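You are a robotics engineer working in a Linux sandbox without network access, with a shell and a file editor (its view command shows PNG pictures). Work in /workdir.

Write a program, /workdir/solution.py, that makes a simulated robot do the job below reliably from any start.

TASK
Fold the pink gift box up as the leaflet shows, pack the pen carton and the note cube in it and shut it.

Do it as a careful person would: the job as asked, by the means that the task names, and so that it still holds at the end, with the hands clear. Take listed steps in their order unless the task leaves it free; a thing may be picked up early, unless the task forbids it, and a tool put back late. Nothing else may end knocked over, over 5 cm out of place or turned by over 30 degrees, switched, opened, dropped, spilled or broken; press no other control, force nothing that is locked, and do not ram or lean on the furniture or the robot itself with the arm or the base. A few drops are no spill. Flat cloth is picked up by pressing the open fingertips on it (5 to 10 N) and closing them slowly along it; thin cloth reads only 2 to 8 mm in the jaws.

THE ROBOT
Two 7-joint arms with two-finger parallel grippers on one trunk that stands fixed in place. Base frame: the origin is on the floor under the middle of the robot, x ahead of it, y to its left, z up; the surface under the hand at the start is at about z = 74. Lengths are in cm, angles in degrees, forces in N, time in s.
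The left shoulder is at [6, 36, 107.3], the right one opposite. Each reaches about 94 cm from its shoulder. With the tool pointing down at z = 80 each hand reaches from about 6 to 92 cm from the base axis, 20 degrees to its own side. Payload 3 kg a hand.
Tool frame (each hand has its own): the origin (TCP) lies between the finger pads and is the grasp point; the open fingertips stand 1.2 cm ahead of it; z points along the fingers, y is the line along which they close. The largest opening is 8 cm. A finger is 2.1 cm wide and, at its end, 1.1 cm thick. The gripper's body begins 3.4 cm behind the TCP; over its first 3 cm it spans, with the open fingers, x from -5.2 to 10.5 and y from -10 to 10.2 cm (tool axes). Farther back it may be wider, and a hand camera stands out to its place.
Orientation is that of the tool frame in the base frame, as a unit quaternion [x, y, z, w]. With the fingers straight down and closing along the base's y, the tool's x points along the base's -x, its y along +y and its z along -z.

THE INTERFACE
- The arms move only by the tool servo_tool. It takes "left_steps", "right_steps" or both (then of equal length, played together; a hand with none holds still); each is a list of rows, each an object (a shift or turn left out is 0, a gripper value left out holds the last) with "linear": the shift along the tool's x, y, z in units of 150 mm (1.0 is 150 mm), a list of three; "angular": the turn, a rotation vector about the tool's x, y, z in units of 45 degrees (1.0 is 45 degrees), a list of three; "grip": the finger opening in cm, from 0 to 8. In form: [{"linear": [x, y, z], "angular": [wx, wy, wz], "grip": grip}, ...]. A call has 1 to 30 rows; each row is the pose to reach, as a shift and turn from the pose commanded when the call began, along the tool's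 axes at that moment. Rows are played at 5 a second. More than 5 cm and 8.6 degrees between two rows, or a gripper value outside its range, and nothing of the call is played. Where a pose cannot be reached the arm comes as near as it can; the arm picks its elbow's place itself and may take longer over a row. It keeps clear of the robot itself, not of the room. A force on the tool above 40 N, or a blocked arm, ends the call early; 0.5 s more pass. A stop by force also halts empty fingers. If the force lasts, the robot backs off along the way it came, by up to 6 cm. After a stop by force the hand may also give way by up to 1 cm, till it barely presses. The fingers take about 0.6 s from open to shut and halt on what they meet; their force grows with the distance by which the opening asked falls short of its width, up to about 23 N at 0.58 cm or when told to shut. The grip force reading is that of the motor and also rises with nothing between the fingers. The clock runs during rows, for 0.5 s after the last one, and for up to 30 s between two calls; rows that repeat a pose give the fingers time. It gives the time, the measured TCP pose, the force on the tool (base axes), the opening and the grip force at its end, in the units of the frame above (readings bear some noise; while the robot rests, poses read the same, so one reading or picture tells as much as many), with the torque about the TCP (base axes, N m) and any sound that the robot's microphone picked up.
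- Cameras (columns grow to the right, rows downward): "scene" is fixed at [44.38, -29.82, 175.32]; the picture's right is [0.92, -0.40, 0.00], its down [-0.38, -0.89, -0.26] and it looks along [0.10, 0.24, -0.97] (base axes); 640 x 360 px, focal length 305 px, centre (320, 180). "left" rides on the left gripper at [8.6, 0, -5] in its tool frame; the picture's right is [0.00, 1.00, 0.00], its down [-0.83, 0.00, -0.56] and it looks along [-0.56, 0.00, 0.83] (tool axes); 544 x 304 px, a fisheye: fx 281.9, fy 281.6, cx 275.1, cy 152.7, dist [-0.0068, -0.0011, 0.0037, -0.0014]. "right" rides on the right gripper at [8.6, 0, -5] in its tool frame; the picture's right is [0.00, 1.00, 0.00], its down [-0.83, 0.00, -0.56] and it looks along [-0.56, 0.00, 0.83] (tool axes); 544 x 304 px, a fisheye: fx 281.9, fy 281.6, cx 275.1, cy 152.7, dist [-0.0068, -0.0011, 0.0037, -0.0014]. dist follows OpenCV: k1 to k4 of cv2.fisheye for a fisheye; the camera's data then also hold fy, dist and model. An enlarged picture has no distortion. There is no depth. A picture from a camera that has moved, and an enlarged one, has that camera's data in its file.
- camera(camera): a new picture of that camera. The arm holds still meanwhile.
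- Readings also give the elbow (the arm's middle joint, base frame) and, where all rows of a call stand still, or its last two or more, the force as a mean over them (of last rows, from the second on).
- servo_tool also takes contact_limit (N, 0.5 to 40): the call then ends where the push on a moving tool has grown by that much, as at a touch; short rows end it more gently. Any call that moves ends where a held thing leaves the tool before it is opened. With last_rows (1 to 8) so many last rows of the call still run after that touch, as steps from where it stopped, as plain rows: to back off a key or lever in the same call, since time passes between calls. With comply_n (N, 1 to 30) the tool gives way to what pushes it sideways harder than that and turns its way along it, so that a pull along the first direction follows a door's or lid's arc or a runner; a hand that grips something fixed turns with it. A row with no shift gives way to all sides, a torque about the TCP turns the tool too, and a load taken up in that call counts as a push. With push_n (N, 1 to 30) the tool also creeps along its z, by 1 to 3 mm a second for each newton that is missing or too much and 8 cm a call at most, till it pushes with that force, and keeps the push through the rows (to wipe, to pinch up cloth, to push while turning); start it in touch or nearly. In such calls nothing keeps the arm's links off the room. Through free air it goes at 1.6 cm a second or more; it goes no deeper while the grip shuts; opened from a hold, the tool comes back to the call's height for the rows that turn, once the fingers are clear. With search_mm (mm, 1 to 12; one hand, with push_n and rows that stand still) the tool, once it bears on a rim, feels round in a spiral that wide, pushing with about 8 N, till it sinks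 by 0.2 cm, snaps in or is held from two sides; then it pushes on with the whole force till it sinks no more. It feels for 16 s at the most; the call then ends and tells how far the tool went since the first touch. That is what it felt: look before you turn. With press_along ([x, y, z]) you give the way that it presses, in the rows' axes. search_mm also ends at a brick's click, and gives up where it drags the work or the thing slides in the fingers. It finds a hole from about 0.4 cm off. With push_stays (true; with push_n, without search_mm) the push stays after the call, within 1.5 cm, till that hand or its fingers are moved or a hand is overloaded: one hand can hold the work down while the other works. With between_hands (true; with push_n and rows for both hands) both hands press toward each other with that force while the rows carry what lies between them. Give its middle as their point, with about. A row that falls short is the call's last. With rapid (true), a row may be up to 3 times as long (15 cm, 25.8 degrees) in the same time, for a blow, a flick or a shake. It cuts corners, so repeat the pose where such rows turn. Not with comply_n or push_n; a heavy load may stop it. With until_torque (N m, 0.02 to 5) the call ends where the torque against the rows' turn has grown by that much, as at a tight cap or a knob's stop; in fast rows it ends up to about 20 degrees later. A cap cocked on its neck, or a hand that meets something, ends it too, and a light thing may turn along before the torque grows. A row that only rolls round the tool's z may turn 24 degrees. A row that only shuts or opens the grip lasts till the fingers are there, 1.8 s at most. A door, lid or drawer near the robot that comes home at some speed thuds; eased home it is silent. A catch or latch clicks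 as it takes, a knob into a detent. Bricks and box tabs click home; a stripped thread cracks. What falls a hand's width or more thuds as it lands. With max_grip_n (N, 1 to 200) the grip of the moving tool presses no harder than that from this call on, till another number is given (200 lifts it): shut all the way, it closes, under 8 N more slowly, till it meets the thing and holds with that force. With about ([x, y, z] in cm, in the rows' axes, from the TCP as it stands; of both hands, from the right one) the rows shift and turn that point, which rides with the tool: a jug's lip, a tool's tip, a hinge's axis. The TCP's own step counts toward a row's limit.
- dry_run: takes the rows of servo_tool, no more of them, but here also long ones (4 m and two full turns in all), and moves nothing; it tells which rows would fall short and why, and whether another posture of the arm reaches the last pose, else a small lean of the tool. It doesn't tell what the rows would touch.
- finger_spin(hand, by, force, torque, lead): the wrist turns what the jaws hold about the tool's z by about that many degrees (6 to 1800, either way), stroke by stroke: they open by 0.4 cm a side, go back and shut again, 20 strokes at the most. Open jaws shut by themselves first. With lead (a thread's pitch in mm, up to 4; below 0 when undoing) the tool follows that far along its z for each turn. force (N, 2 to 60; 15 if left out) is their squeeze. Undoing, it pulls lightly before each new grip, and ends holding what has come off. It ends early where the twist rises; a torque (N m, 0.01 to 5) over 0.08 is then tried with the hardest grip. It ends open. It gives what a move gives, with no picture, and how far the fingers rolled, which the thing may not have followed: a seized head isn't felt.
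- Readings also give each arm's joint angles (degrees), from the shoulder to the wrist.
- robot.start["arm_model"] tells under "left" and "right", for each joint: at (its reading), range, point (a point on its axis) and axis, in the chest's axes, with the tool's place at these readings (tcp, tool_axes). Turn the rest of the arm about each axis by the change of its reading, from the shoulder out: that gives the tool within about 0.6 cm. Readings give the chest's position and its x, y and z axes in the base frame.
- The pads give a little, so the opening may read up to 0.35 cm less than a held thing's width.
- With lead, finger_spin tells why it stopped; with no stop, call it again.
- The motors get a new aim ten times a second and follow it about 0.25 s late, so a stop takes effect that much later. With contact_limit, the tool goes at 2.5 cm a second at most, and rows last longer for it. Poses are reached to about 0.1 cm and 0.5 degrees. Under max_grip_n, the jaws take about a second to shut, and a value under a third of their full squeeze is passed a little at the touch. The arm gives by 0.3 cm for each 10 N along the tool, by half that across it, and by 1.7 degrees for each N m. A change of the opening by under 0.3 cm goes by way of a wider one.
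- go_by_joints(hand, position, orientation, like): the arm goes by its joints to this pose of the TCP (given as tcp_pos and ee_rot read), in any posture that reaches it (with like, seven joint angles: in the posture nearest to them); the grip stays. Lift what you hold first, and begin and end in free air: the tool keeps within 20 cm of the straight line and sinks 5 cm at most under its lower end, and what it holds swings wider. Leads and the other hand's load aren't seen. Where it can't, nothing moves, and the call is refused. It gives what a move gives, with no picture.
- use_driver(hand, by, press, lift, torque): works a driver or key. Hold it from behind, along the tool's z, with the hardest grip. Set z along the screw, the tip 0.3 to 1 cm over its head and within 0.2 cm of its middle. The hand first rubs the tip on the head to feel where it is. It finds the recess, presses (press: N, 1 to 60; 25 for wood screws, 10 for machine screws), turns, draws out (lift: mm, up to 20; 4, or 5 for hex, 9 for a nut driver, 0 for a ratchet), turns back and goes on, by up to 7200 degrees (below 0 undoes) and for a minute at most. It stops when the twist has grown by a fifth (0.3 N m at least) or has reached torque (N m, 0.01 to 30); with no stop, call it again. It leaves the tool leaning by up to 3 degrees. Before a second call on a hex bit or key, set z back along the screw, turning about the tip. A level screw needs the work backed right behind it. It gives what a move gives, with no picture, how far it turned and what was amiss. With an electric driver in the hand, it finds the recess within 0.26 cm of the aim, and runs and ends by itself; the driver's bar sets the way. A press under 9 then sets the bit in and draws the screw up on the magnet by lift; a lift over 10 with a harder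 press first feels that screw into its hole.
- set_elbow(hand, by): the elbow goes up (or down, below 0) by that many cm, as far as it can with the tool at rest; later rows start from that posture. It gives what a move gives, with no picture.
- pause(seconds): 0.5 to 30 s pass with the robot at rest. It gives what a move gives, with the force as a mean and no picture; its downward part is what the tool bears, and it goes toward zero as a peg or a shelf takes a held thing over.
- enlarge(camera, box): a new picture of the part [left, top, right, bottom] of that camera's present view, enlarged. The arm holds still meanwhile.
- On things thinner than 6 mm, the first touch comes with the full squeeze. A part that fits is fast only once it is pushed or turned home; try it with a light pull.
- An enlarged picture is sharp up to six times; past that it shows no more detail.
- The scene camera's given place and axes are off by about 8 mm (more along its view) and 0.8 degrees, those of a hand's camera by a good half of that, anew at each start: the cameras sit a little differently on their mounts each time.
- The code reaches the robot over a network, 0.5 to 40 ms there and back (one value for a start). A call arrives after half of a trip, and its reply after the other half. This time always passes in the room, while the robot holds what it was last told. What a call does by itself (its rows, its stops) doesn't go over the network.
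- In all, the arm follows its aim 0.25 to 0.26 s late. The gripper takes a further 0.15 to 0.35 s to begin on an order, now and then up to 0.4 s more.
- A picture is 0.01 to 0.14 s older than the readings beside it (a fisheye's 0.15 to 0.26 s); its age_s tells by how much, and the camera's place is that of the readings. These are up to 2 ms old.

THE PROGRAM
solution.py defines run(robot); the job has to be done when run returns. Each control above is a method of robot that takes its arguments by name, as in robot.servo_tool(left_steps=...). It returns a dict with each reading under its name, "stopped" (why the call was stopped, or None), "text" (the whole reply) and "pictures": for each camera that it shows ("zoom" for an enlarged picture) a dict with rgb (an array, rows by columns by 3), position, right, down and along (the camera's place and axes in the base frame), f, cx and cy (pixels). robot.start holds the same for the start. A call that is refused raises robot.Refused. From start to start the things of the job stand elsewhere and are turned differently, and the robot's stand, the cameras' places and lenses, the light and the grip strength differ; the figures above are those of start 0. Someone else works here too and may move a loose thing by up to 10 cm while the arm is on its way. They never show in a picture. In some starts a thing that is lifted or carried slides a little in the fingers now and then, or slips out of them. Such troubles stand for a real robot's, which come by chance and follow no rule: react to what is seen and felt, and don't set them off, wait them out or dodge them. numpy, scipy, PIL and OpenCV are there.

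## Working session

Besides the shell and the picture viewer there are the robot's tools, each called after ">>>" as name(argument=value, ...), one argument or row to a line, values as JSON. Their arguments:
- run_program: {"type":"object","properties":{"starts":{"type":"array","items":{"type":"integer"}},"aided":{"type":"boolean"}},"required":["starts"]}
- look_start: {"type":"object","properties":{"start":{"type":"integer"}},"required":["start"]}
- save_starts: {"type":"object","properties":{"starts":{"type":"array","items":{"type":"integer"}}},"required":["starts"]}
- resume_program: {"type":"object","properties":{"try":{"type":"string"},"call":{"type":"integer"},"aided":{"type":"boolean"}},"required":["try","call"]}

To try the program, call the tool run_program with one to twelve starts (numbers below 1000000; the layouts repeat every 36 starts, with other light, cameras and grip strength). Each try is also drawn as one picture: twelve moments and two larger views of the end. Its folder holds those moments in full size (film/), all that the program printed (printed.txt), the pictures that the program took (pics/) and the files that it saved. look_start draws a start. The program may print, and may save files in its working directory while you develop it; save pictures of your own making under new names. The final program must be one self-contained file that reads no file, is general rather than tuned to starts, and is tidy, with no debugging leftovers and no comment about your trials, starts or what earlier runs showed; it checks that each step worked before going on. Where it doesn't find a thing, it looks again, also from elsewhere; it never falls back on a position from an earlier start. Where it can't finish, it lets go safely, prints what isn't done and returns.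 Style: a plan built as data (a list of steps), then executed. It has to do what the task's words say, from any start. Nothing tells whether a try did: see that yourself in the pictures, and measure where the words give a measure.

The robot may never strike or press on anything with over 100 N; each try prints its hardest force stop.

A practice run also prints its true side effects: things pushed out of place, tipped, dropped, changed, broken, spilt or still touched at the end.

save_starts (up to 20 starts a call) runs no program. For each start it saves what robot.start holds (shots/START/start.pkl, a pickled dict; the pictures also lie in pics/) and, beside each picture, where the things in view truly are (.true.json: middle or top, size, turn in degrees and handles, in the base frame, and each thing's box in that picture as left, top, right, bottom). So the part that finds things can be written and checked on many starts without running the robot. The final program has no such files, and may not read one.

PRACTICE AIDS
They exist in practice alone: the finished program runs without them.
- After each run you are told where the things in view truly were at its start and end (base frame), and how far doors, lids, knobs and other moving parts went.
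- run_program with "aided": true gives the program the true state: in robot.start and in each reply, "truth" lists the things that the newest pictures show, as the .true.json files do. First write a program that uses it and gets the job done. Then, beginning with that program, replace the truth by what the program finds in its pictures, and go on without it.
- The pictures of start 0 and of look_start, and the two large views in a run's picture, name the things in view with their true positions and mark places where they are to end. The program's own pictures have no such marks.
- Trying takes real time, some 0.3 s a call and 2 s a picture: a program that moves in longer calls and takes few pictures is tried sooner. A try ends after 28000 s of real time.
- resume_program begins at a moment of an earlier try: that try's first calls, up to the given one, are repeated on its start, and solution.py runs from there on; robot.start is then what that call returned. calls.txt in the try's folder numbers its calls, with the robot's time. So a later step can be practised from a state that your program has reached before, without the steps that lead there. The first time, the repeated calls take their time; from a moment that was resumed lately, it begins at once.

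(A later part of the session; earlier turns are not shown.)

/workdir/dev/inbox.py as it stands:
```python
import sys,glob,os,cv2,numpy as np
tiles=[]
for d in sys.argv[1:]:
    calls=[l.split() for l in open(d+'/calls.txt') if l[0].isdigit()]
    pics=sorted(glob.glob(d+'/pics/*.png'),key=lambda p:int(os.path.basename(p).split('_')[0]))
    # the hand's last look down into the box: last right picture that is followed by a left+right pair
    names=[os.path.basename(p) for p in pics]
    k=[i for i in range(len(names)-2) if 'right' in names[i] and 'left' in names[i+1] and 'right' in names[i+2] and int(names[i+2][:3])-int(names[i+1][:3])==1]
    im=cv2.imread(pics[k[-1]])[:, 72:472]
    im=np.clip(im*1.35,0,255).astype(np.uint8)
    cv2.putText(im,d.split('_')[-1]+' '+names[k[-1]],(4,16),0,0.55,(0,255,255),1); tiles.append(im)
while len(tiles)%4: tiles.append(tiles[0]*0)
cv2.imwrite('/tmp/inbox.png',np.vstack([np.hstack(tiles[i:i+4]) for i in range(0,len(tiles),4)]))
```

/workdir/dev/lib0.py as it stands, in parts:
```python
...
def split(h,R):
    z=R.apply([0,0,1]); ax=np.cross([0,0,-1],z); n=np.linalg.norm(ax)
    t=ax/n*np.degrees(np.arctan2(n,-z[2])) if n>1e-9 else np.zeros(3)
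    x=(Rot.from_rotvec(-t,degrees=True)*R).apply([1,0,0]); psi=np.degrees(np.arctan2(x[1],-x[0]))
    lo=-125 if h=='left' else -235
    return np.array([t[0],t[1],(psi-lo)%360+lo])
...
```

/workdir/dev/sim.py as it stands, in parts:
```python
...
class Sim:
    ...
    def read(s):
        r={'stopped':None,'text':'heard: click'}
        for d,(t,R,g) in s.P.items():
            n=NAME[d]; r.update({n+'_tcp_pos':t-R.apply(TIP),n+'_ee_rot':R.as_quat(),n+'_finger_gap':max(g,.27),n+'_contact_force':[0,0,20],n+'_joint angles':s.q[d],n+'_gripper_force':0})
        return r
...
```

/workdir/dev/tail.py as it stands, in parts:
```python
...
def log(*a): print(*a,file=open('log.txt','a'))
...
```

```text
truly, parts that move: pink gift box right lid wing turns from 90 (shut) to 0 (open) degrees: 0 at the start, 0 to 172 on the way, 95.7 at the end; pink gift box left inner wall turns from 90 (shut) to 0 (open) degrees: 0 at the start, 0 to 109.4 on the way, 98.4 at the end; pink gift box left wall top turns from 90 (shut) to 0 (open) degrees: 0 at the start, -0.1 to 98 on the way, 80.7 at the end; pink gift box tuck flap turns from 90 (shut) to 0 (open) degrees: -0 at the start, -0 to 108.5 on the way, 86.8 at the end; pink gift box left outer wall turns from 90 (shut) to 0 (open) degrees: -0 at the start, -0 to 90 on the way, 89.6 at the end; pink gift box left front ear turns from 90 (shut) to 0 (open) degrees: -0 at the start, -3.6 to 121.3 on the way, 89.5 at the end; pink gift box right back ear turns from 90 (shut) to 0 (open) degrees: 0 at the start, -4 to 135.4 on the way, 89.5 at the end; pink gift box lid turns from 90 (shut) to 0 (open) degrees: -0 at the start, -70.3 to 92.7 on the way, 92.6 at the end

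start 96: the program ran to its end; ended at 738 s after 346 calls; force stops 1, the hardest at 40 N; side effects: none; picture: runs/105_start96/film.png
truly, at the start (base frame, cm): pink gift box middle [52.9, 0.0, 74.1], turned -99.0 degrees; pen carton middle [50.4, 31.3, 74.8], turned -60.0 degrees; pink gift box inside top [53.3, -0.1, 74.3], turned -99.0 degrees; note cube middle [62.5, -31.4, 75.2], turned 45.0 degrees; pink gift box right inner wall middle [49.9, -18.5, 74.1], turned to 0.0 degrees (shut 90.0, open 0.0); pink gift box right wall top middle [50.4, -15.5, 74.1], turned to 0.0 degrees (shut 90.0, open 0.0); pink gift box left inner wall middle [55.9, 18.4, 74.1], turned to 0.0 degrees (shut 90.0, open 0.0); pink gift box left wall top middle [55.5, 15.4, 74.1], turned to 0.0 degrees (shut 90.0, open 0.0); pink gift box right outer wall middle [50.9, -12.5, 74.1], turned to -0.0 degrees (shut 90.0, open 0.0); pink gift box left outer wall middle [55.0, 12.4, 74.1], turned to -0.0 degrees (shut 90.0, open 0.0); pink gift box right front ear middle [42.6, -10.6, 74.1], turned to -0.0 degrees (shut 90.0, open 0.0); pink gift box left front ear middle [46.5, 13.3, 74.1], turned to -0.0 degrees (shut 90.0, open 0.0); pink gift box right back ear middle [59.4, -13.3, 74.1], turned to 0.0 degrees (shut 90.0, open 0.0); pink gift box left back ear middle [63.3, 10.5, 74.1], turned to 0.0 degrees (shut 90.0, open 0.0); pink gift box left lid wing middle [71.7, 7.8, 74.1], turned to 0.0 degrees (shut 90.0, open 0.0); pink gift box right lid wing middle [68.3, -13.4, 74.1], turned to 0.0 degrees (shut 90.0, open 0.0)
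truly, at the end (base frame, cm): pink gift box right wall top middle [54.5, -9.8, 79.7], turned to 81.1 degrees (shut 90.0, open 0.0); pink gift box left wall top middle [54.7, 9.2, 79.7], turned to 80.9 degrees (shut 90.0, open 0.0); pink gift box left outer wall middle [54.7, 9.5, 76.9], turned to 89.6 degrees (shut 90.0, open 0.0); pink gift box right outer wall middle [54.5, -10.2, 76.9], turned to 89.6 degrees (shut 90.0, open 0.0); pink gift box left inner wall middle [54.7, 8.8, 77.1], turned to 98.3 degrees (shut 90.0, open 0.0); pink gift box right inner wall middle [54.5, -9.5, 77.1], turned to 98.0 degrees (shut 90.0, open 0.0); pink gift box right lid wing middle [54.5, -8.9, 77.4], turned to 94.3 degrees (shut 90.0, open 0.0); pink gift box lid middle [54.6, -0.3, 79.4], turned to 90.9 degrees (shut 90.0, open 0.0); pink gift box front wall middle [48.7, -0.3, 76.9], turned to 89.0 degrees (shut 90.0, open 0.0); pink gift box tuck flap middle [49.0, -0.3, 76.8], turned to 88.6 degrees (shut 90.0, open 0.0); pink gift box back wall middle [60.5, -0.4, 76.9], turned to 91.4 degrees (shut 90.0, open 0.0); header sign middle [58.5, -57.5, 78.8], turned 0.0 degrees; sign holder middle [58.5, -57.5, 75.0], turned -90.0 degrees; hook ticket middle [70.6, 55.0, 77.0], turned -90.0 degrees; hook ticket middle [74.2, 55.0, 77.0], turned -90.0 degrees; crayon box middle [59.1, 63.5, 79.7], turned -84.0 degrees
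truly, parts that move: pink gift box right inner wall turns from 90 (shut) to 0 (open) degrees: 0 at the start, 0 to 110.9 on the way, 98 at the end; pink gift box right wall top turns from 90 (shut) to 0 (open) degrees: 0 at the start, -0.4 to 98.5 on the way, 81.1 at the end; pink gift box left inner wall turns from 90 (shut) to 0 (open) degrees: 0 at the start, 0 to 110.2 on the way, 98.3 at the end; pink gift box left wall top turns from 90 (shut) to 0 (open) degrees: 0 at the start, -0.1 to 98.5 on the way, 80.9 at the end; pink gift box right outer wall turns from 90 (shut) to 0 (open) degrees: -0 at the start, -0.1 to 90.3 on the way, 89.6 at the end; pink gift box left outer wall turns from 90 (shut) to 0 (open) degrees: -0 at the start, -0 to 90 on the way, 89.6 at the end; pink gift box right front ear turns from 90 (shut) to 0 (open) degrees: -0 at the start, -6.9 to 139.9 on the way, 89.5 at the end; pink gift box left front ear turns from 90 (shut) to 0 (open) degrees: -0 at the start, -6.9 to 115.7 on the way, 89.5 at the end

start 97: the program ran to its end; ended at 716 s after 331 calls; force stops 0; side effects: none; picture: runs/105_start97/film.png
truly, at the start (base frame, cm): pink gift box middle [46.1, 1.3, 74.1], turned -88.0 degrees; pen carton middle [50.9, 35.6, 74.8], turned -154.0 degrees; pink gift box inside top [46.5, 1.3, 74.3], turned -88.0 degrees; note cube middle [54.8, -27.7, 75.2], turned -168.0 degrees; pink gift box right back ear middle [55.0, -10.5, 74.1], turned to 0.0 degrees (shut 90.0, open 0.0); pink gift box right inner wall middle [46.6, -17.4, 74.1], turned to 0.0 degrees (shut 90.0, open 0.0); pink gift box right wall top middle [46.6, -14.4, 74.1], turned to 0.0 degrees (shut 90.0, open 0.0); pink gift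 box right outer wall middle [46.5, -11.3, 74.1], turned to -0.0 degrees (shut 90.0, open 0.0); pink gift box right lid wing middle [63.7, -8.9, 74.1], turned to 0.0 degrees (shut 90.0, open 0.0); pink gift box right front ear middle [37.9, -11.0, 74.1], turned to -0.0 degrees (shut 90.0, open 0.0); pink gift box back wall middle [54.8, 1.6, 74.1], turned to -0.0 degrees (shut 90.0, open 0.0); pink gift box left inner wall middle [45.6, 20.0, 74.1], turned to 0.0 degrees (shut 90.0, open 0.0); pink gift box lid middle [63.3, 1.8, 74.1], turned to -0.0 degrees (shut 90.0, open 0.0); pink gift box left wall top middle [45.7, 17.0, 74.1], turned to 0.0 degrees (shut 90.0, open 0.0); pink gift box left back ear middle [54.3, 13.6, 74.1], turned to 0.0 degrees (shut 90.0, open 0.0); pink gift box left lid wing middle [63.1, 12.5, 74.1], turned to 0.0 degrees (shut 90.0, open 0.0)
truly, at the end (base frame, cm): pink gift box right wall top middle [51.3, -9.9, 79.7], turned to 81.1 degrees (shut 90.0, open 0.0); pink gift box left wall top middle [51.1, 9.1, 79.7], turned to 81.6 degrees (shut 90.0, open 0.0); pink gift box right outer wall middle [51.3, -10.3, 76.9], turned to 89.6 degrees (shut 90.0, open 0.0); pink gift box left outer wall middle [51.1, 9.4, 76.9], turned to 89.5 degrees (shut 90.0, open 0.0); pink gift box right inner wall middle [51.3, -9.6, 77.1], turned to 98.0 degrees (shut 90.0, open 0.0); pink gift box right lid wing middle [51.3, -9.0, 77.4], turned to 94.2 degrees (shut 90.0, open 0.0); pink gift box left inner wall middle [51.1, 8.7, 77.0], turned to 97.6 degrees (shut 90.0, open 0.0); header sign middle [53.5, -52.5, 78.8], turned 0.0 degrees; pink gift box lid middle [51.3, -0.4, 79.4], turned to 91.2 degrees (shut 90.0, open 0.0); pink gift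 box front wall middle [45.3, -0.5, 76.9], turned to 89.0 degrees (shut 90.0, open 0.0); pink gift box tuck flap middle [45.6, -0.5, 76.8], turned to 88.3 degrees (shut 90.0, open 0.0); sign holder middle [53.5, -52.5, 75.0], turned -90.0 degrees; pink gift box back wall middle [57.0, -0.3, 76.9], turned to 91.1 degrees (shut 90.0, open 0.0); square bagged notepad middle [51.5, -64.0, 79.6], turned -90.0 degrees; small bagged notepad middle [47.5, -64.0, 78.4], turned -90.0 degrees; small bagged notepad middle [43.5, -64.0, 78.4], turned -90.0 degrees
truly, parts that move: pink gift box right back ear turns from 90 (shut) to 0 (open) degrees: 0 at the start, -4.1 to 134.6 on the way, 89.5 at the end; pink gift box right inner wall turns from 90 (shut) to 0 (open) degrees: 0 at the start, 0 to 107.7 on the way, 98 at the end; pink gift box right wall top turns from 90 (shut) to 0 (open) degrees: 0 at the start, -0.3 to 99.1 on the way, 81.1 at the end; pink gift box right outer wall turns from 90 (shut) to 0 (open) degrees: -0 at the start, -0.2 to 90.4 on the way, 89.6 at the end; pink gift box right lid wing turns from 90 (shut) to 0 (open) degrees: 0 at the start, 0 to 172 on the way, 94.2 at the end; pink gift box right front ear turns from 90 (shut) to 0 (open) degrees: -0 at the start, -8.2 to 143.8 on the way, 89.5 at the end; pink gift box back wall turns from 90 (shut) to 0 (open) degrees: -0 at the start, -0 to 137.3 on the way, 91.1 at the end; pink gift box left inner wall turns from 90 (shut) to 0 (open) degrees: 0 at the start, 0 to 109.5 on the way, 97.6 at the end

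start 98: the program ran to its end; ended at 790 s after 372 calls; force stops 0; side effects: none; picture: runs/105_start98/film.png
truly, at the start (base frame, cm): pink gift box middle [59.4, 6.9, 74.1], turned 140.0 degrees; pen carton middle [58.6, 30.9, 74.8], turned -163.0 degrees; pink gift box inside top [59.2, 6.6, 74.3], turned 140.0 degrees; note cube middle [58.9, -22.7, 75.2], turned 39.0 degrees; pink gift box left back ear middle [63.2, -7.4, 74.1], turned to 0.0 degrees (shut 90.0, open 0.0); pink gift box left lid wing middle [56.5, -13.2, 74.1], turned to 0.0 degrees (shut 90.0, open 0.0); pink gift box left inner wall middle [73.8, -5.1, 74.1], turned to 0.0 degrees (shut 90.0, open 0.0); pink gift box left wall top middle [71.4, -3.2, 74.1], turned to 0.0 degrees (shut 90.0, open 0.0); pink gift box left outer wall middle [69.1, -1.2, 74.1], turned to -0.0 degrees (shut 90.0, open 0.0); pink gift box right front ear middle [55.6, 21.2, 74.1], turned to -0.0 degrees (shut 90.0, open 0.0); pink gift box back wall middle [53.8, 0.3, 74.1], turned to -0.0 degrees (shut 90.0, open 0.0); pink gift box lid middle [48.4, -6.2, 74.1], turned to -0.0 degrees (shut 90.0, open 0.0); pink gift box left front ear middle [74.1, 5.7, 74.1], turned to -0.0 degrees (shut 90.0, open 0.0); pink gift box tuck flap middle [43.2, -12.5, 74.1], turned to -0.0 degrees (shut 90.0, open 0.0); hook ticket middle [70.6, 55.0, 77.0], turned -90.0 degrees; pink gift box right inner wall middle [45.1, 18.9, 74.1], turned to 0.0 degrees (shut 90.0, open 0.0)
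truly, at the end (base frame, cm): pink gift box middle [54.9, -0.1, 74.1], turned -90.0 degrees; pink gift box right wall top middle [54.9, -9.7, 79.7], turned to 80.5 degrees (shut 90.0, open 0.0); pink gift box left wall top middle [54.9, 9.4, 79.7], turned to 81.1 degrees (shut 90.0, open 0.0); pink gift box right outer wall middle [54.9, -10.0, 76.9], turned to 89.6 degrees (shut 90.0, open 0.0); pink gift box left outer wall middle [54.9, 9.7, 76.9], turned to 89.6 degrees (shut 90.0, open 0.0); pink gift box right inner wall middle [54.9, -9.3, 77.1], turned to 98.7 degrees (shut 90.0, open 0.0); pink gift box right lid wing middle [54.9, -8.6, 77.4], turned to 97.8 degrees (shut 90.0, open 0.0); pink gift box left inner wall middle [54.9, 9.0, 77.1], turned to 98.0 degrees (shut 90.0, open 0.0); pink gift box lid middle [54.9, -0.1, 79.4], turned to 90.9 degrees (shut 90.0, open 0.0); pink gift box front wall middle [49.0, -0.2, 76.9], turned to 89.0 degrees (shut 90.0, open 0.0); pink gift box back wall middle [60.8, -0.1, 76.9], turned to 91.4 degrees (shut 90.0, open 0.0); header sign middle [58.5, -57.5, 78.8], turned 0.0 degrees; sign holder middle [58.5, -57.5, 75.0], turned -90.0 degrees; hook ticket middle [70.6, 55.0, 77.0], turned -90.0 degrees; crayon box middle [59.1, 63.5, 79.7], turned -84.0 degrees; hook ticket middle [74.2, 55.0, 77.0], turned -90.0 degrees
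truly, parts that move: pink gift box left back ear turns from 90 (shut) to 0 (open) degrees: 0 at the start, -1.1 to 106.8 on the way, 89.5 at the end; pink gift box left lid wing turns from 90 (shut) to 0 (open) degrees: 0 at the start, 0 to 172 on the way, 95 at the end; pink gift box left inner wall turns from 90 (shut) to 0 (open) degrees: 0 at the start, 0 to 109.7 on the way, 98 at the end; pink gift box left wall top turns from 90 (shut) to 0 (open) degrees: 0 at the start, 0 to 98.6 on the way, 81.1 at the end; pink gift box left outer wall turns from 90 (shut) to 0 (open) degrees: -0 at the start, -0 to 89.9 on the way, 89.6 at the end; pink gift box right front ear turns from 90 (shut) to 0 (open) degrees: -0 at the start, -9.2 to 137.8 on the way, 89.5 at the end; pink gift box back wall turns from 90 (shut) to 0 (open) degrees: -0 at the start, -0 to 137 on the way, 91.4 at the end; pink gift box lid turns from 90 (shut) to 0 (open) degrees: -0 at the start, -69.9 to 90.9 on the way, 90.9 at the end

start 99: the program ran to its end; ended at 753 s after 339 calls; force stops 0; side effects: none; picture: runs/105_start99/film.png
truly, at the start (base frame, cm): pink gift box middle [48.8, -2.8, 74.1], turned -85.0 degrees; pen carton middle [70.8, 22.3, 74.8], turned 55.0 degrees; pink gift box inside top [49.1, -2.8, 74.3], turned -85.0 degrees; note cube middle [56.4, -29.0, 75.2], turned 87.0 degrees; pink gift box right inner wall middle [50.2, -21.5, 74.1], turned to 0.0 degrees (shut 90.0, open 0.0); pink gift box left inner wall middle [47.3, 15.8, 74.1], turned to 0.0 degrees (shut 90.0, open 0.0); pink gift box left back ear middle [56.3, 9.9, 74.1], turned to 0.0 degrees (shut 90.0, open 0.0); pink gift box left lid wing middle [65.1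, 9.2, 74.1], turned to 0.0 degrees (shut 90.0, open 0.0); pink gift box right wall top middle [50.0, -18.5, 74.1], turned to 0.0 degrees (shut 90.0, open 0.0); header sign middle [53.5, -57.5, 78.8], turned 0.0 degrees; pink gift box left wall top middle [47.5, 12.8, 74.1], turned to 0.0 degrees (shut 90.0, open 0.0); pink gift box right back ear middle [58.2, -14.2, 74.1], turned to 0.0 degrees (shut 90.0, open 0.0); pink gift box right outer wall middle [49.8, -15.4, 74.1], turned to -0.0 degrees (shut 90.0, open 0.0); pink gift box left outer wall middle [47.7, 9.7, 74.1], turned to -0.0 degrees (shut 90.0, open 0.0); hook ticket middle [65.6, 55.0, 77.0], turned -90.0 degrees; hook ticket middle [69.2, 55.0, 77.0], turned -90.0 degrees
truly, at the end (base frame, cm): pink gift box right wall top middle [54.8, -10.1, 79.7], turned to 80.6 degrees (shut 90.0, open 0.0); pink gift box left wall top middle [54.9, 9.0, 79.7], turned to 81.1 degrees (shut 90.0, open 0.0); pink gift box right outer wall middle [54.8, -10.4, 76.9], turned to 89.6 degrees (shut 90.0, open 0.0); pink gift box left outer wall middle [54.9, 9.3, 76.9], turned to 89.6 degrees (shut 90.0, open 0.0); pink gift box right inner wall middle [54.8, -9.7, 77.1], turned to 98.5 degrees (shut 90.0, open 0.0); pink gift box right lid wing middle [54.8, -9.1, 77.4], turned to 94.7 degrees (shut 90.0, open 0.0); pink gift box left inner wall middle [54.9, 8.6, 77.1], turned to 98.1 degrees (shut 90.0, open 0.0); pink gift box lid middle [54.9, -0.5, 79.4], turned to 91.7 degrees (shut 90.0, open 0.0); pink gift box front wall middle [48.9, -0.5, 76.9], turned to 89.9 degrees (shut 90.0, open 0.0); pink gift box tuck flap middle [49.2, -0.5, 76.8], turned to 87.8 degrees (shut 90.0, open 0.0); pink gift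 box back wall middle [60.7, -0.6, 76.9], turned to 90.6 degrees (shut 90.0, open 0.0); header sign middle [53.5, -57.5, 78.8], turned 0.0 degrees; hook ticket middle [65.6, 55.0, 77.0], turned -90.0 degrees; sign holder middle [53.5, -57.5, 75.0], turned -90.0 degrees; hook ticket middle [69.2, 55.0, 77.0], turned -90.0 degrees; ticket holder middle [69.1, 55.0, 74.9], turned -90.0 degrees
truly, parts that move: pink gift box right inner wall turns from 90 (shut) to 0 (open) degrees: 0 at the start, 0 to 112.3 on the way, 98.5 at the end; pink gift box left inner wall turns from 90 (shut) to 0 (open) degrees: 0 at the start, 0 to 109 on the way, 98.1 at the end; pink gift box left back ear turns from 90 (shut) to 0 (open) degrees: 0 at the start, -1.1 to 108.8 on the way, 89.5 at the end; pink gift box left lid wing turns from 90 (shut) to 0 (open) degrees: 0 at the start, 0 to 172 on the way, 94.1 at the end; pink gift box right wall top turns from 90 (shut) to 0 (open) degrees: 0 at the start, -0.3 to 99.1 on the way, 80.6 at the end; pink gift box left wall top turns from 90 (shut) to 0 (open) degrees: 0 at the start, 0 to 98.3 on the way, 81.1 at the end; pink gift box right back ear turns from 90 (shut) to 0 (open) degrees: 0 at the start, -4 to 135.4 on the way, 89.5 at the end; pink gift box right outer wall turns from 90 (shut) to 0 (open) degrees: -0 at the start, -0 to 90.4 on the way, 89.6 at the end

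start 54: the program ran to its end; ended at 760 s after 361 calls; force stops 0; side effects: none; picture: runs/105_start54/film.png
truly, at the start (base frame, cm): pink gift box middle [57.4, 25.2, 74.1], turned -55.0 degrees; pen carton middle [60.7, 53.0, 74.8], turned -96.0 degrees; pink gift box inside top [57.7, 25.4, 74.3], turned -55.0 degrees; note cube middle [49.6, -3.5, 75.2], turned -78.0 degrees; pink gift box right inner wall middle [68.2, 10.0, 74.1], turned to 0.0 degrees (shut 90.0, open 0.0); pink gift box right wall top middle [66.5, 12.4, 74.1], turned to 0.0 degrees (shut 90.0, open 0.0); pink gift box right front ear middle [57.4, 10.4, 74.1], turned to -0.0 degrees (shut 90.0, open 0.0); pink gift box right outer wall middle [64.7, 15.0, 74.1], turned to -0.0 degrees (shut 90.0, open 0.0); pink gift box left inner wall middle [46.5, 40.5, 74.1], turned to 0.0 degrees (shut 90.0, open 0.0); pink gift box left wall top middle [48.3, 38.0, 74.1], turned to 0.0 degrees (shut 90.0, open 0.0); pink gift box left outer wall middle [50.1, 35.5, 74.1], turned to -0.0 degrees (shut 90.0, open 0.0); pink gift box left back ear middle [57.3, 40.0, 74.1], turned to 0.0 degrees (shut 90.0, open 0.0); pink gift box right back ear middle [71.3, 20.3, 74.1], turned to 0.0 degrees (shut 90.0, open 0.0); pink gift box left front ear middle [43.4, 30.1, 74.1], turned to -0.0 degrees (shut 90.0, open 0.0); pink gift box left lid wing middle [65.2, 44.0, 74.1], turned to 0.0 degrees (shut 90.0, open 0.0); pink gift box front wall middle [50.3, 20.2, 74.1], turned to 0.0 degrees (shut 90.0, open 0.0)
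truly, at the end (base frame, cm): pink gift box right wall top middle [53.8, -0.7, 79.7], turned to 80.3 degrees (shut 90.0, open 0.0); pink gift box left wall top middle [53.6, 18.4, 79.7], turned to 81.0 degrees (shut 90.0, open 0.0); pink gift box right outer wall middle [53.8, -1.0, 76.9], turned to 89.6 degrees (shut 90.0, open 0.0); pink gift box left outer wall middle [53.6, 18.7, 76.9], turned to 89.6 degrees (shut 90.0, open 0.0); pink gift box right inner wall middle [53.8, -0.3, 77.1], turned to 98.8 degrees (shut 90.0, open 0.0); pink gift box left inner wall middle [53.6, 18.0, 77.1], turned to 98.1 degrees (shut 90.0, open 0.0); pink gift box right lid wing middle [53.7, 0.3, 77.4], turned to 95.4 degrees (shut 90.0, open 0.0); header sign middle [58.5, -42.5, 78.8], turned 0.0 degrees; pink gift box lid middle [53.7, 8.9, 79.4], turned to 90.9 degrees (shut 90.0, open 0.0); pink gift box front wall middle [47.7, 8.8, 76.9], turned to 89.0 degrees (shut 90.0, open 0.0); pink gift box tuck flap middle [48.0, 8.8, 76.8], turned to 88.7 degrees (shut 90.0, open 0.0); sign holder middle [58.5, -42.5, 75.0], turned -90.0 degrees; pink gift box back wall middle [59.5, 8.9, 76.9], turned to 91.4 degrees (shut 90.0, open 0.0); small bagged notepad middle [48.5, -54.0, 78.4], turned -90.0 degrees; square bagged notepad middle [56.5, -54.0, 79.6], turned -90.0 degrees; small bagged notepad middle [52.5, -54.0, 78.4], turned -90.0 degrees
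truly, parts that move: pink gift box right inner wall turns from 90 (shut) to 0 (open) degrees: 0 at the start, 0 to 108.3 on the way, 98.8 at the end; pink gift box right wall top turns from 90 (shut) to 0 (open) degrees: 0 at the start, -0.2 to 99.3 on the way, 80.3 at the end; pink gift box right front ear turns from 90 (shut) to 0 (open) degrees: -0 at the start, -7.9 to 141.6 on the way, 89.5 at the end; pink gift box right outer wall turns from 90 (shut) to 0 (open) degrees: -0 at the start, -0 to 90.4 on the way, 89.6 at the end; pink gift box left inner wall turns from 90 (shut) to 0 (open) degrees: 0 at the start, 0 to 109.9 on the way, 98.1 at the end; pink gift box left wall top turns from 90 (shut) to 0 (open) degrees: 0 at the start, 0 to 98.8 on the way, 81 at the end; pink gift box left outer wall turns from 90 (shut) to 0 (open) degrees: -0 at the start, -0 to 90.3 on the way, 89.6 at the end; pink gift box left back ear turns from 90 (shut) to 0 (open) degrees: 0 at the start, -1.2 to 108.7 on the way, 89.5 at the end

start 64: the program ran to its end; ended at 782 s after 365 calls; force stops 0; side effects: none; picture: runs/105_start64/film.png
truly, at the start (base frame, cm): pink gift box middle [57.4, 11.3, 74.1], turned -177.0 degrees; pen carton middle [52.8, 36.2, 74.8], turned 166.0 degrees; pink gift box inside top [57.4, 10.9, 74.3], turned -177.0 degrees; note cube middle [52.8, -39.0, 75.2], turned 169.0 degrees; pink gift box front wall middle [57.0, 19.9, 74.1], turned to 0.0 degrees (shut 90.0, open 0.0); pink gift box left front ear middle [69.1, 20.4, 74.1], turned to -0.0 degrees (shut 90.0, open 0.0); pink gift box left outer wall middle [70.0, 11.9, 74.1], turned to -0.0 degrees (shut 90.0, open 0.0); pink gift box right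 front ear middle [44.9, 19.3, 74.1], turned to -0.0 degrees (shut 90.0, open 0.0); pink gift box left wall top middle [73.1, 12.0, 74.1], turned to 0.0 degrees (shut 90.0, open 0.0); pink gift box left inner wall middle [76.1, 12.1, 74.1], turned to 0.0 degrees (shut 90.0, open 0.0); pink gift box tuck flap middle [58.5, -13.9, 74.1], turned to -0.0 degrees (shut 90.0, open 0.0); pink gift box right outer wall middle [44.8, 10.8, 74.1], turned to -0.0 degrees (shut 90.0, open 0.0); pink gift box back wall middle [57.8, 2.7, 74.1], turned to -0.0 degrees (shut 90.0, open 0.0); pink gift box left back ear middle [69.9, 3.3, 74.1], turned to 0.0 degrees (shut 90.0, open 0.0); pink gift box lid middle [58.2, -5.8, 74.1], turned to -0.0 degrees (shut 90.0, open 0.0); pink gift box right wall top middle [41.7, 10.6, 74.1], turned to 0.0 degrees (shut 90.0, open 0.0)
truly, at the end (base frame, cm): pink gift box left wall top middle [53.0, 9.3, 79.7], turned to 81.7 degrees (shut 90.0, open 0.0); pink gift box right wall top middle [53.1, -9.7, 79.7], turned to 81.0 degrees (shut 90.0, open 0.0); pink gift box left outer wall middle [53.0, 9.7, 76.9], turned to 89.5 degrees (shut 90.0, open 0.0); pink gift box right outer wall middle [53.1, -10.0, 76.9], turned to 89.6 degrees (shut 90.0, open 0.0); pink gift box left inner wall middle [53.0, 9.0, 77.0], turned to 97.5 degrees (shut 90.0, open 0.0); pink gift box right inner wall middle [53.1, -9.3, 77.1], turned to 98.2 degrees (shut 90.0, open 0.0); pink gift box right lid wing middle [53.1, -8.7, 77.4], turned to 95.4 degrees (shut 90.0, open 0.0); pink gift box lid middle [53.1, -0.2, 79.4], turned to 90.9 degrees (shut 90.0, open 0.0); pink gift box front wall middle [47.1, -0.2, 76.9], turned to 89.0 degrees (shut 90.0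, open 0.0); pink gift box tuck flap middle [47.4, -0.2, 76.8], turned to 88.6 degrees (shut 90.0, open 0.0); pink gift box back wall middle [58.9, -0.1, 76.9], turned to 91.4 degrees (shut 90.0, open 0.0); header sign middle [53.5, -57.5, 78.8], turned 0.0 degrees; sign holder middle [53.5, -57.5, 75.0], turned -90.0 degrees; hook ticket middle [65.6, 55.0, 77.0], turned -90.0 degrees; hook ticket middle [69.2, 55.0, 77.0], turned -90.0 degrees; crayon box middle [54.1, 63.5, 79.7], turned -84.0 degrees
truly, parts that move: pink gift box front wall turns from 90 (shut) to 0 (open) degrees: 0 at the start, -0.1 to 142.6 on the way, 89 at the end; pink gift box left front ear turns from 90 (shut) to 0 (open) degrees: -0 at the start, -13.5 to 106.4 on the way, 89.5 at the end; pink gift box left outer wall turns from 90 (shut) to 0 (open) degrees: -0 at the start, -0 to 89.9 on the way, 89.5 at the end; pink gift box right front ear turns from 90 (shut) to 0 (open) degrees: -0 at the start, -13.5 to 141.4 on the way, 89.5 at the end; pink gift box left wall top turns from 90 (shut) to 0 (open) degrees: 0 at the start, 0 to 98.3 on the way, 81.7 at the end; pink gift box left inner wall turns from 90 (shut) to 0 (open) degrees: 0 at the start, 0 to 109.5 on the way, 97.5 at the end; pink gift box tuck flap turns from 90 (shut) to 0 (open) degrees: -0 at the start, -0 to 113.1 on the way, 88.6 at the end; pink gift box right outer wall turns from 90 (shut) to 0 (open) degrees: -0 at the start, -0.1 to 90.3 on the way, 89.6 at the end

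start 66: the program ran to its end; ended at 717 s after 336 calls; force stops 0; side effects: none; picture: runs/105_start66/film.png
truly, at the start (base frame, cm): pink gift box middle [39.9, 9.7, 74.1], turned -99.0 degrees; pen carton middle [51.0, 39.9, 74.8], turned 87.0 degrees; pink gift box inside top [40.3, 9.6, 74.3], turned -99.0 degrees; note cube middle [50.2, -28.3, 75.2], turned -79.0 degrees; pink gift box left inner wall middle [42.7, 28.2, 74.1], turned to 0.0 degrees (shut 90.0, open 0.0); pink gift box left wall top middle [42.3, 25.2, 74.1], turned to 0.0 degrees (shut 90.0, open 0.0); pink gift box left outer wall middle [41.8, 22.1, 74.1], turned to -0.0 degrees (shut 90.0, open 0.0); pink gift box left front ear middle [33.3, 22.9, 74.1], turned to -0.0 degrees (shut 90.0, open 0.0); pink gift box right lid wing middle [55.4, -3.5, 74.1], turned to 0.0 degrees (shut 90.0, open 0.0); pink gift box left back ear middle [50.1, 20.4, 74.1], turned to 0.0 degrees (shut 90.0, open 0.0); pink gift box right back ear middle [46.5, -3.6, 74.1], turned to 0.0 degrees (shut 90.0, open 0.0); pink gift box right inner wall middle [37.1, -8.8, 74.1], turned to 0.0 degrees (shut 90.0, open 0.0); pink gift box right wall top middle [37.6, -5.8, 74.1], turned to 0.0 degrees (shut 90.0, open 0.0); pink gift box left lid wing middle [58.6, 17.7, 74.1], turned to 0.0 degrees (shut 90.0, open 0.0); pink gift box right outer wall middle [38.0, -2.8, 74.1], turned to -0.0 degrees (shut 90.0, open 0.0); pink gift box lid middle [56.9, 7.1, 74.1], turned to -0.0 degrees (shut 90.0, open 0.0)
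truly, at the end (base frame, cm): pink gift box right wall top middle [47.5, -5.3, 79.7], turned to 80.2 degrees (shut 90.0, open 0.0); pink gift box left wall top middle [47.6, 13.7, 79.7], turned to 81.4 degrees (shut 90.0, open 0.0); pink gift box right outer wall middle [47.5, -5.7, 76.9], turned to 89.6 degrees (shut 90.0, open 0.0); pink gift box right inner wall middle [47.5, -5.0, 77.1], turned to 98.9 degrees (shut 90.0, open 0.0); pink gift box left outer wall middle [47.6, 14.0, 76.9], turned to 89.6 degrees (shut 90.0, open 0.0); pink gift box right lid wing middle [47.5, -4.3, 77.4], turned to 95.9 degrees (shut 90.0, open 0.0); pink gift box left inner wall middle [47.6, 13.3, 77.0], turned to 97.8 degrees (shut 90.0, open 0.0); header sign middle [48.5, -47.5, 78.8], turned 0.0 degrees; pink gift box lid middle [47.6, 4.2, 79.4], turned to 90.9 degrees (shut 90.0, open 0.0); pink gift box front wall middle [41.6, 4.2, 76.9], turned to 89.0 degrees (shut 90.0, open 0.0); pink gift box tuck flap middle [41.9, 4.2, 76.8], turned to 88.6 degrees (shut 90.0, open 0.0); sign holder middle [48.5, -47.5, 75.0], turned -90.0 degrees; pink gift box back wall middle [53.4, 4.2, 76.9], turned to 91.4 degrees (shut 90.0, open 0.0); square bagged notepad middle [46.5, -59.0, 79.6], turned -90.0 degrees; small bagged notepad middle [42.5, -59.0, 78.4], turned -90.0 degrees; square bagged notepad middle [50.5, -59.0, 79.6], turned -90.0 degrees
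truly, parts that move: pink gift box left inner wall turns from 90 (shut) to 0 (open) degrees: 0 at the start, 0 to 109.5 on the way, 97.8 at the end; pink gift box left wall top turns from 90 (shut) to 0 (open) degrees: 0 at the start, -0.1 to 98 on the way, 81.4 at the end; pink gift box left outer wall turns from 90 (shut) to 0 (open) degrees: -0 at the start, -0 to 89.9 on the way, 89.6 at the end; pink gift box left front ear turns from 90 (shut) to 0 (open) degrees: -0 at the start, -9.5 to 113.3 on the way, 89.5 at the end; pink gift box right lid wing turns from 90 (shut) to 0 (open) degrees: 0 at the start, 0 to 172 on the way, 95.9 at the end; pink gift box left back ear turns from 90 (shut) to 0 (open) degrees: 0 at the start, -1.2 to 106 on the way, 89.5 at the end; pink gift box right back ear turns from 90 (shut) to 0 (open) degrees: 0 at the start, -4 to 136.9 on the way, 89.5 at the end; pink gift box right inner wall turns from 90 (shut) to 0 (open) degrees: 0 at the start, 0 to 110 on the way, 98.9 at the end
```

```bash
cd /workdir; for d in runs/105_*; do python3 - $d <<'P'
import sys,re
d=sys.argv[1]; L=open(d+'/log.txt').read().split('\n'); step='';n={}
for l in L:
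    if l.startswith('== '): step=l.split()[1]
    elif '#' in l[:4]: n[step]=n.get(step,0)+1
    if l.startswith('!') and 'click' not in l: print('   ',step,re.sub(r'J\[[^]]*\]','',l)[:150])
    if l.startswith('FAILED'): print(l)
print(d[5:],{k:n.get(k) for k in ('3','4','16','25','32','33','34')},[l.split()[-1] for l in L if 'measure_lid' in l or 'bend_flap_under' in l or ' packed ' in l])
P
done; awk '/^== 25/,/^== 26/' runs/105_start99/log.txt | cut -c1-150; python3 dev/inbox.py runs/105*
```

```text
105_start54 {'3': 31, '4': 10, '16': 6, '25': 6, '32': 15, '33': 21, '34': 17} ['True', 'True', 'True', '90']
105_start64 {'3': 34, '4': 11, '16': 7, '25': 6, '32': 28, '33': 15, '34': 17} ['True', 'True', 'True', '89']
105_start66 {'3': 17, '4': 10, '16': 6, '25': 6, '32': 15, '33': 15, '34': 17} ['True', 'True', 'True', '89']
    28 ! REFUSED go_by_joints it found no way there; nothing moved
105_start93 {'3': 19, '4': 10, '16': 6, '25': 6, '32': 15, '33': 15, '34': 17} ['True', 'True', 'True', '89']
    3 ! REFUSED go_by_joints it found no way there; nothing moved
105_start94 {'3': 28, '4': 10, '16': 7, '25': 6, '32': 15, '33': 17, '34': 17} ['True', 'True', 'True', '90']
    32 ! #264 l(-18.8,-7.6,8.1) g0.0  stopped in row 3 (left hand): the held thing left the tool; the commanded pose is now the measured one 
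105_start95 {'3': 14, '4': 11, '16': 6, '25': 6, '32': 28, '33': 15, '34': 17} ['False', 'True', 'True', 'True', '89']
    2 ! #26 r(37.2,14.1,4.2) g0.01  stopped in row 6 (right hand): the held thing left the tool; the commanded pose is now the measured one 
    2 ! #36 r(37.2,14.5,2.4) g1.21  stopped in row 3 (right hand): the force on the tool passed its limit at 40 N (the readings are from after the stop); th
105_start96 {'3': 18, '4': 10, '16': 7, '25': 6, '32': 15, '33': 15, '34': 17} ['True', 'True', 'True', '89']
    2 ! #26 r(40.7,5.6,4.0) g0.0  stopped in row 4 (right hand): the held thing left the tool; the commanded pose is now the measured one 
105_start97 {'3': 9, '4': 10, '16': 6, '25': 6, '32': 15, '33': 15, '34': 17} ['True', 'True', 'True', '89']
105_start98 {'3': 46, '4': 10, '16': 7, '25': 6, '32': 15, '33': 15, '34': 17} ['True', 'True', 'True', '89']
105_start99 {'3': 9, '4': 10, '16': 6, '25': 6, '32': 15, '33': 15, '34': 28} ['True', 'True', 'False', '32', 'True', '90']
== 25 lock the right side after call 200 t=458.5 box(53.5, -0.1, -90.0, 0) fw=88 lbe=90 lfe=90 liw=98 low=90 lwt=81 rbe=90 rfe=90 riw=52 rlw=1 row=90 
  #201 [lF[2 1 4]] r(8.8,-1.0,1.6) g3.0 riw=59
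  #202 r(9.4,-0.8,1.7) F[3 -1 9] g0.87 riw=112 rwt=68
! #203 [lF[-2 0 4]] r(9.4,-0.9,1.2) F[2 0 6] g0.98 J[ 34  31  -4 128   6  21  25] heard: click, click riw=100 rwt=80
  #204 r(9.4,-0.9,1.3) g2.95 
  #205 r(23.9,-5.0,13.9) g2.95 
  #206 r(26.9,-5.0,23.7) g7.96 
    fit_box [53.6 -0.1 -90.4] err [0.1 -0.1 -0.4] share 0.81 {'back': 86}
== 26 fold the right wing after call 207 t=471.9 box(53.5, 0.0, -90.0, 0) bw=86 fw=88 lbe=90 lfe=90 liw=98 llw=1 low=90 lwt=81 l=3 rfe=90 riw=99 rwt=8
```

View /tmp/inbox.png

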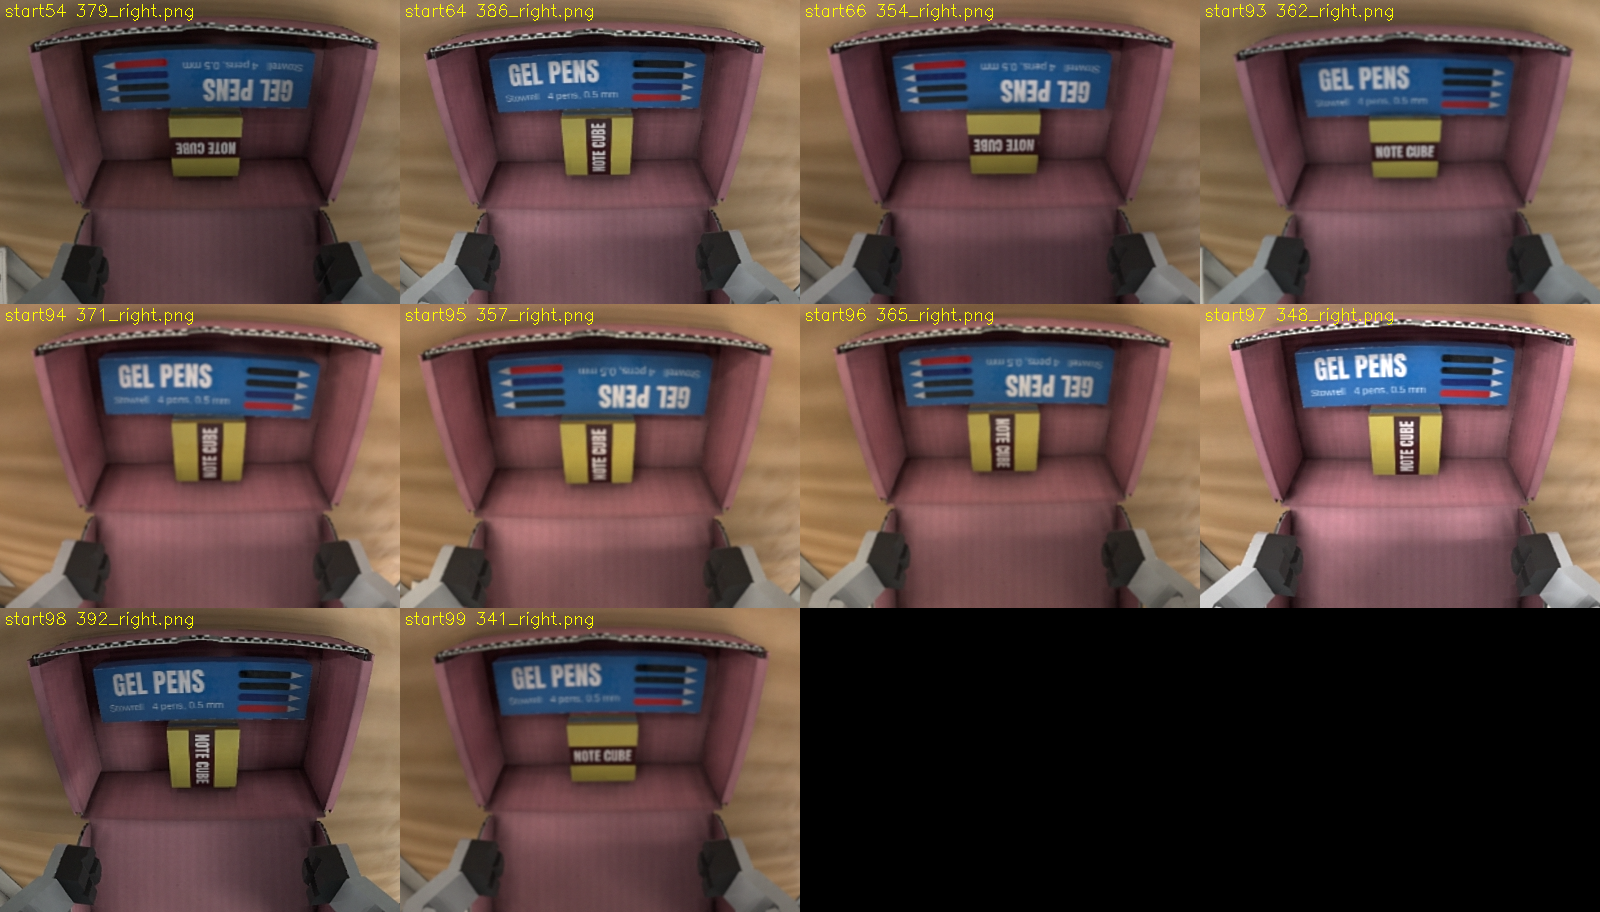

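```bash
cd /workdir && cat dev/b.sh && ls src dev && wc -l src/*.py && sed -n 1,60p runs/105_start96/log.txt | cut -c1-220
```

```text
#!/bin/bash
# build solution.py = src/* + dev tail + stdin ; "final" = no tail
cd /workdir
if [ "$1" = final ]; then cat src/*.py > solution.py; else cat src/*.py dev/tail.py - > solution.py; fi
python3 -m py_compile solution.py
dev:
b.sh
berth.py
cap.py
carve.py
carve2.py
carve3.py
cmpfit.py
cmpfit2.py
exp1.py
exp2.py
exp3.py
exp4.py
exp5.py
final_v1.py
final_v2.py
final_v3.py
fm.py
g8.py
geo.py
ik.py
inbox.py
inj.py
j6.py
l.sh
layouts.pkl
lib0.py
lk.py
m2.py
mk.sh
mock.py
mt.py
off.py
post.py
probe.py
probe2.py
res.py
s.sh
show.py
sim.py
sim5.py
spot.py
src_before_tidy
src_v3
st1.py
t_swing.py
tail.py
util.py
v.png

src:
a_model.py
b_vision.py
c_arms.py
d_job.py
e_fold.py
f_close.py
z_plan.py
  150 src/a_model.py
  216 src/b_vision.py
  213 src/c_arms.py
  388 src/d_job.py
  451 src/e_fold.py
  278 src/f_close.py
   68 src/z_plan.py
 1764 total
== 0 look over the table after call 0 t=0 box(52.9, 0.0, -99.0, 0) 
  #1 l(-23.9,38.2,36.1) g8.02 r(23.9,38.1,36.0) g7.99 
  #5 l(-22.8,-0.2,27.9) g8.02 r(22.7,8.0,28.1) g7.99 
  #8 l(-15.3,-0.7,16.0) g8.02 r(16.2,4.7,16.0) g7.99 
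    calibrate [52.9 -0.1 -99.3] err [0 -0.1 -0.3] share 0.95 [0.23 -0.15 -0.9 -0.23 -0.4 -0.07] [0.08 0.16 -0.39 -0.64 -0.15 0.43]
    search_item pen carton [50.5 31 120] err [0.1 -0.3 0] score 0.84
    search_item note cube [62 -31 36] err [-0.5 0.4 -9] score 0.74
   places [[47.6, 0.0], [47.0, 0.0], [55.0, 0.0]]
== 1 set the pen carton aside after call 10 t=10.1 box(52.9, 0.0, -99.0, 0) 
  #11 l(-30.2,-7.4,12.8) g8.02 
    search_item pen carton [50.5 31.5 120] err [0.1 0.2 0] score 0.74
    fit_item [50.3 31.3 119.5] err [-0.1 0 -0.5] share 0.81
  #13 l(-30.7,-7.8,0.9) g8.02 
  #14 l(-30.7,-7.8,0.9) g4.01 
  #15 l(-30.8,-7.6,4.5) g4.01 
  #16 l(-37.7,-9.6,4.1) g4.01 
  #17 l(-37.7,-9.7,0.9) g4.01 
  #18 l(-37.6,-9.7,0.9) g8.02 
  #19 l(-37.5,-9.7,15.1) g8.02 
    search_item pen carton [50 38.5 0] err [0.3 -0.1 0] score 0.78
    fit_item [49.9 38.5 -0.2] err [0.2 -0.1 -0.2] share 0.87
== 2 set the note cube aside after call 20 t=40.9 box(52.9, 0.0, -99.0, 0) 
  #21 r(28.9,14.4,12.8) g7.99 
    search_item note cube [62.5 -31 36] err [0 0.4 -9] score 0.71
    fit_item [62.5 -31.2 44.7] err [0 0.2 -0.3] share 0.88
  #23 r(29.2,14.1,1.5) g7.99 
  #24 r(29.2,14.1,1.5) g4.99 
  #25 r(29.2,14.2,4.6) g4.99 
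! #26 r(37.2,14.1,4.2) g0.01 J[ 12  29 -14 126  16  26 -14] stopped in row 6 (right hand): the held thing left the tool; the commanded pose is now the measured one 
  #27 r(37.2,14.1,4.2) g7.98 
  #28 r(37.4,14.3,18.2) g7.98 
    search_item note cube [61.5 -35.5 12] err [0 0.3 -6] score 0.74
    fit_item [61.5 -35.7 18.1] err [0 0.1 0.1] share 0.79
  #30 r(33.5,14.1,13.0) g7.98 
    search_item note cube [61.5 -35.5 18] err [0 0.3 0] score 0.77
    fit_item [61.5 -35.7 17.9] err [0 0.1 -0.1] share 0.76
  #32 r(33.6,14.5,1.3) g7.98 
  #33 r(33.7,14.5,1.3) g4.98 
  #34 r(33.8,14.4,4.4) g4.98 
  #35 r(37.2,14.5,4.0) g4.98 
! #36 r(37.2,14.5,2.4) g1.21 J[ 13  32 -14 124  19  25 -16] stopped in row 3 (right hand): the force on the tool passed its limit at 40 N (the readings are from after the stop); the commanded pose is now the me 
  #37 r(37.2,14.4,2.4) g7.99 
  #38 r(37.2,14.5,16.3) g7.99 
    search_item note cube [61 -38.5 0] err [0.1 0.5 0] score 0.79
    fit_item [61 -38.9 0.7] err [0.1 0.1 0.7] share 0.87
== 3 slide the flat box to the table's edge after call 39 t=75.1 box(52.9, 0.0, -99.0, 0) 
  #40 l(-17.8,8.2,12.0) g0.0 r(6.8,0.7,12.1) g0.0 
    fit_box [52.8 0.1 -99.6] err [-0.1 0.1 -0.6] share 0.83 {}
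  #43 l(-17.6,8.1,1.0) g0.0 r(7.3,0.7,1.4) g0.0 
  #44 l(-17.8,8.4,0.7) g0.0 r(7.2,0.3,0.44) g0.0 
  #45 r(7.1,0.6,0.29) F[-1 -2 5] g0.0 
  #46 l(-16.1,12.1,0.11) g0.0 [rF[1 -2 4]] 
  #47 l(-16.2,11.6,0.29) g0.0 [rF[0 -1 6]] 
  #48 l(-16.6,10.2,0.15) g0.0 [rF[-1 -1 5]] box(52.8, 0.0, -98.0, 0) 
  #49 l(-17.7,6.9,0.04) g0.0 [rF[0 -2 6]] box(51.9, -0.1, -91.0, 0) 
  #50 l(-19.1,5.2,13.8) g0.0 r(19.1,5.1,14.2) g0.0 box(51.8, -0.1, -90.0, 0) 
    fit_box [51.8 -0.2 -90.6] err [0 -0.1 -0.6] share 0.79 {}
  #53 l(-17.5,8.1,12.1) g0.0 r(17.3,8.5,11.9) g0.0 
    fit_box [51.8 -0.2 -90.6] err [0 -0.1 -0.6] share 0.78 {}
  #56 l(-17.5,8.2,1.0) g0.0 r(17.8,8.6,1.3) g0.0 
```

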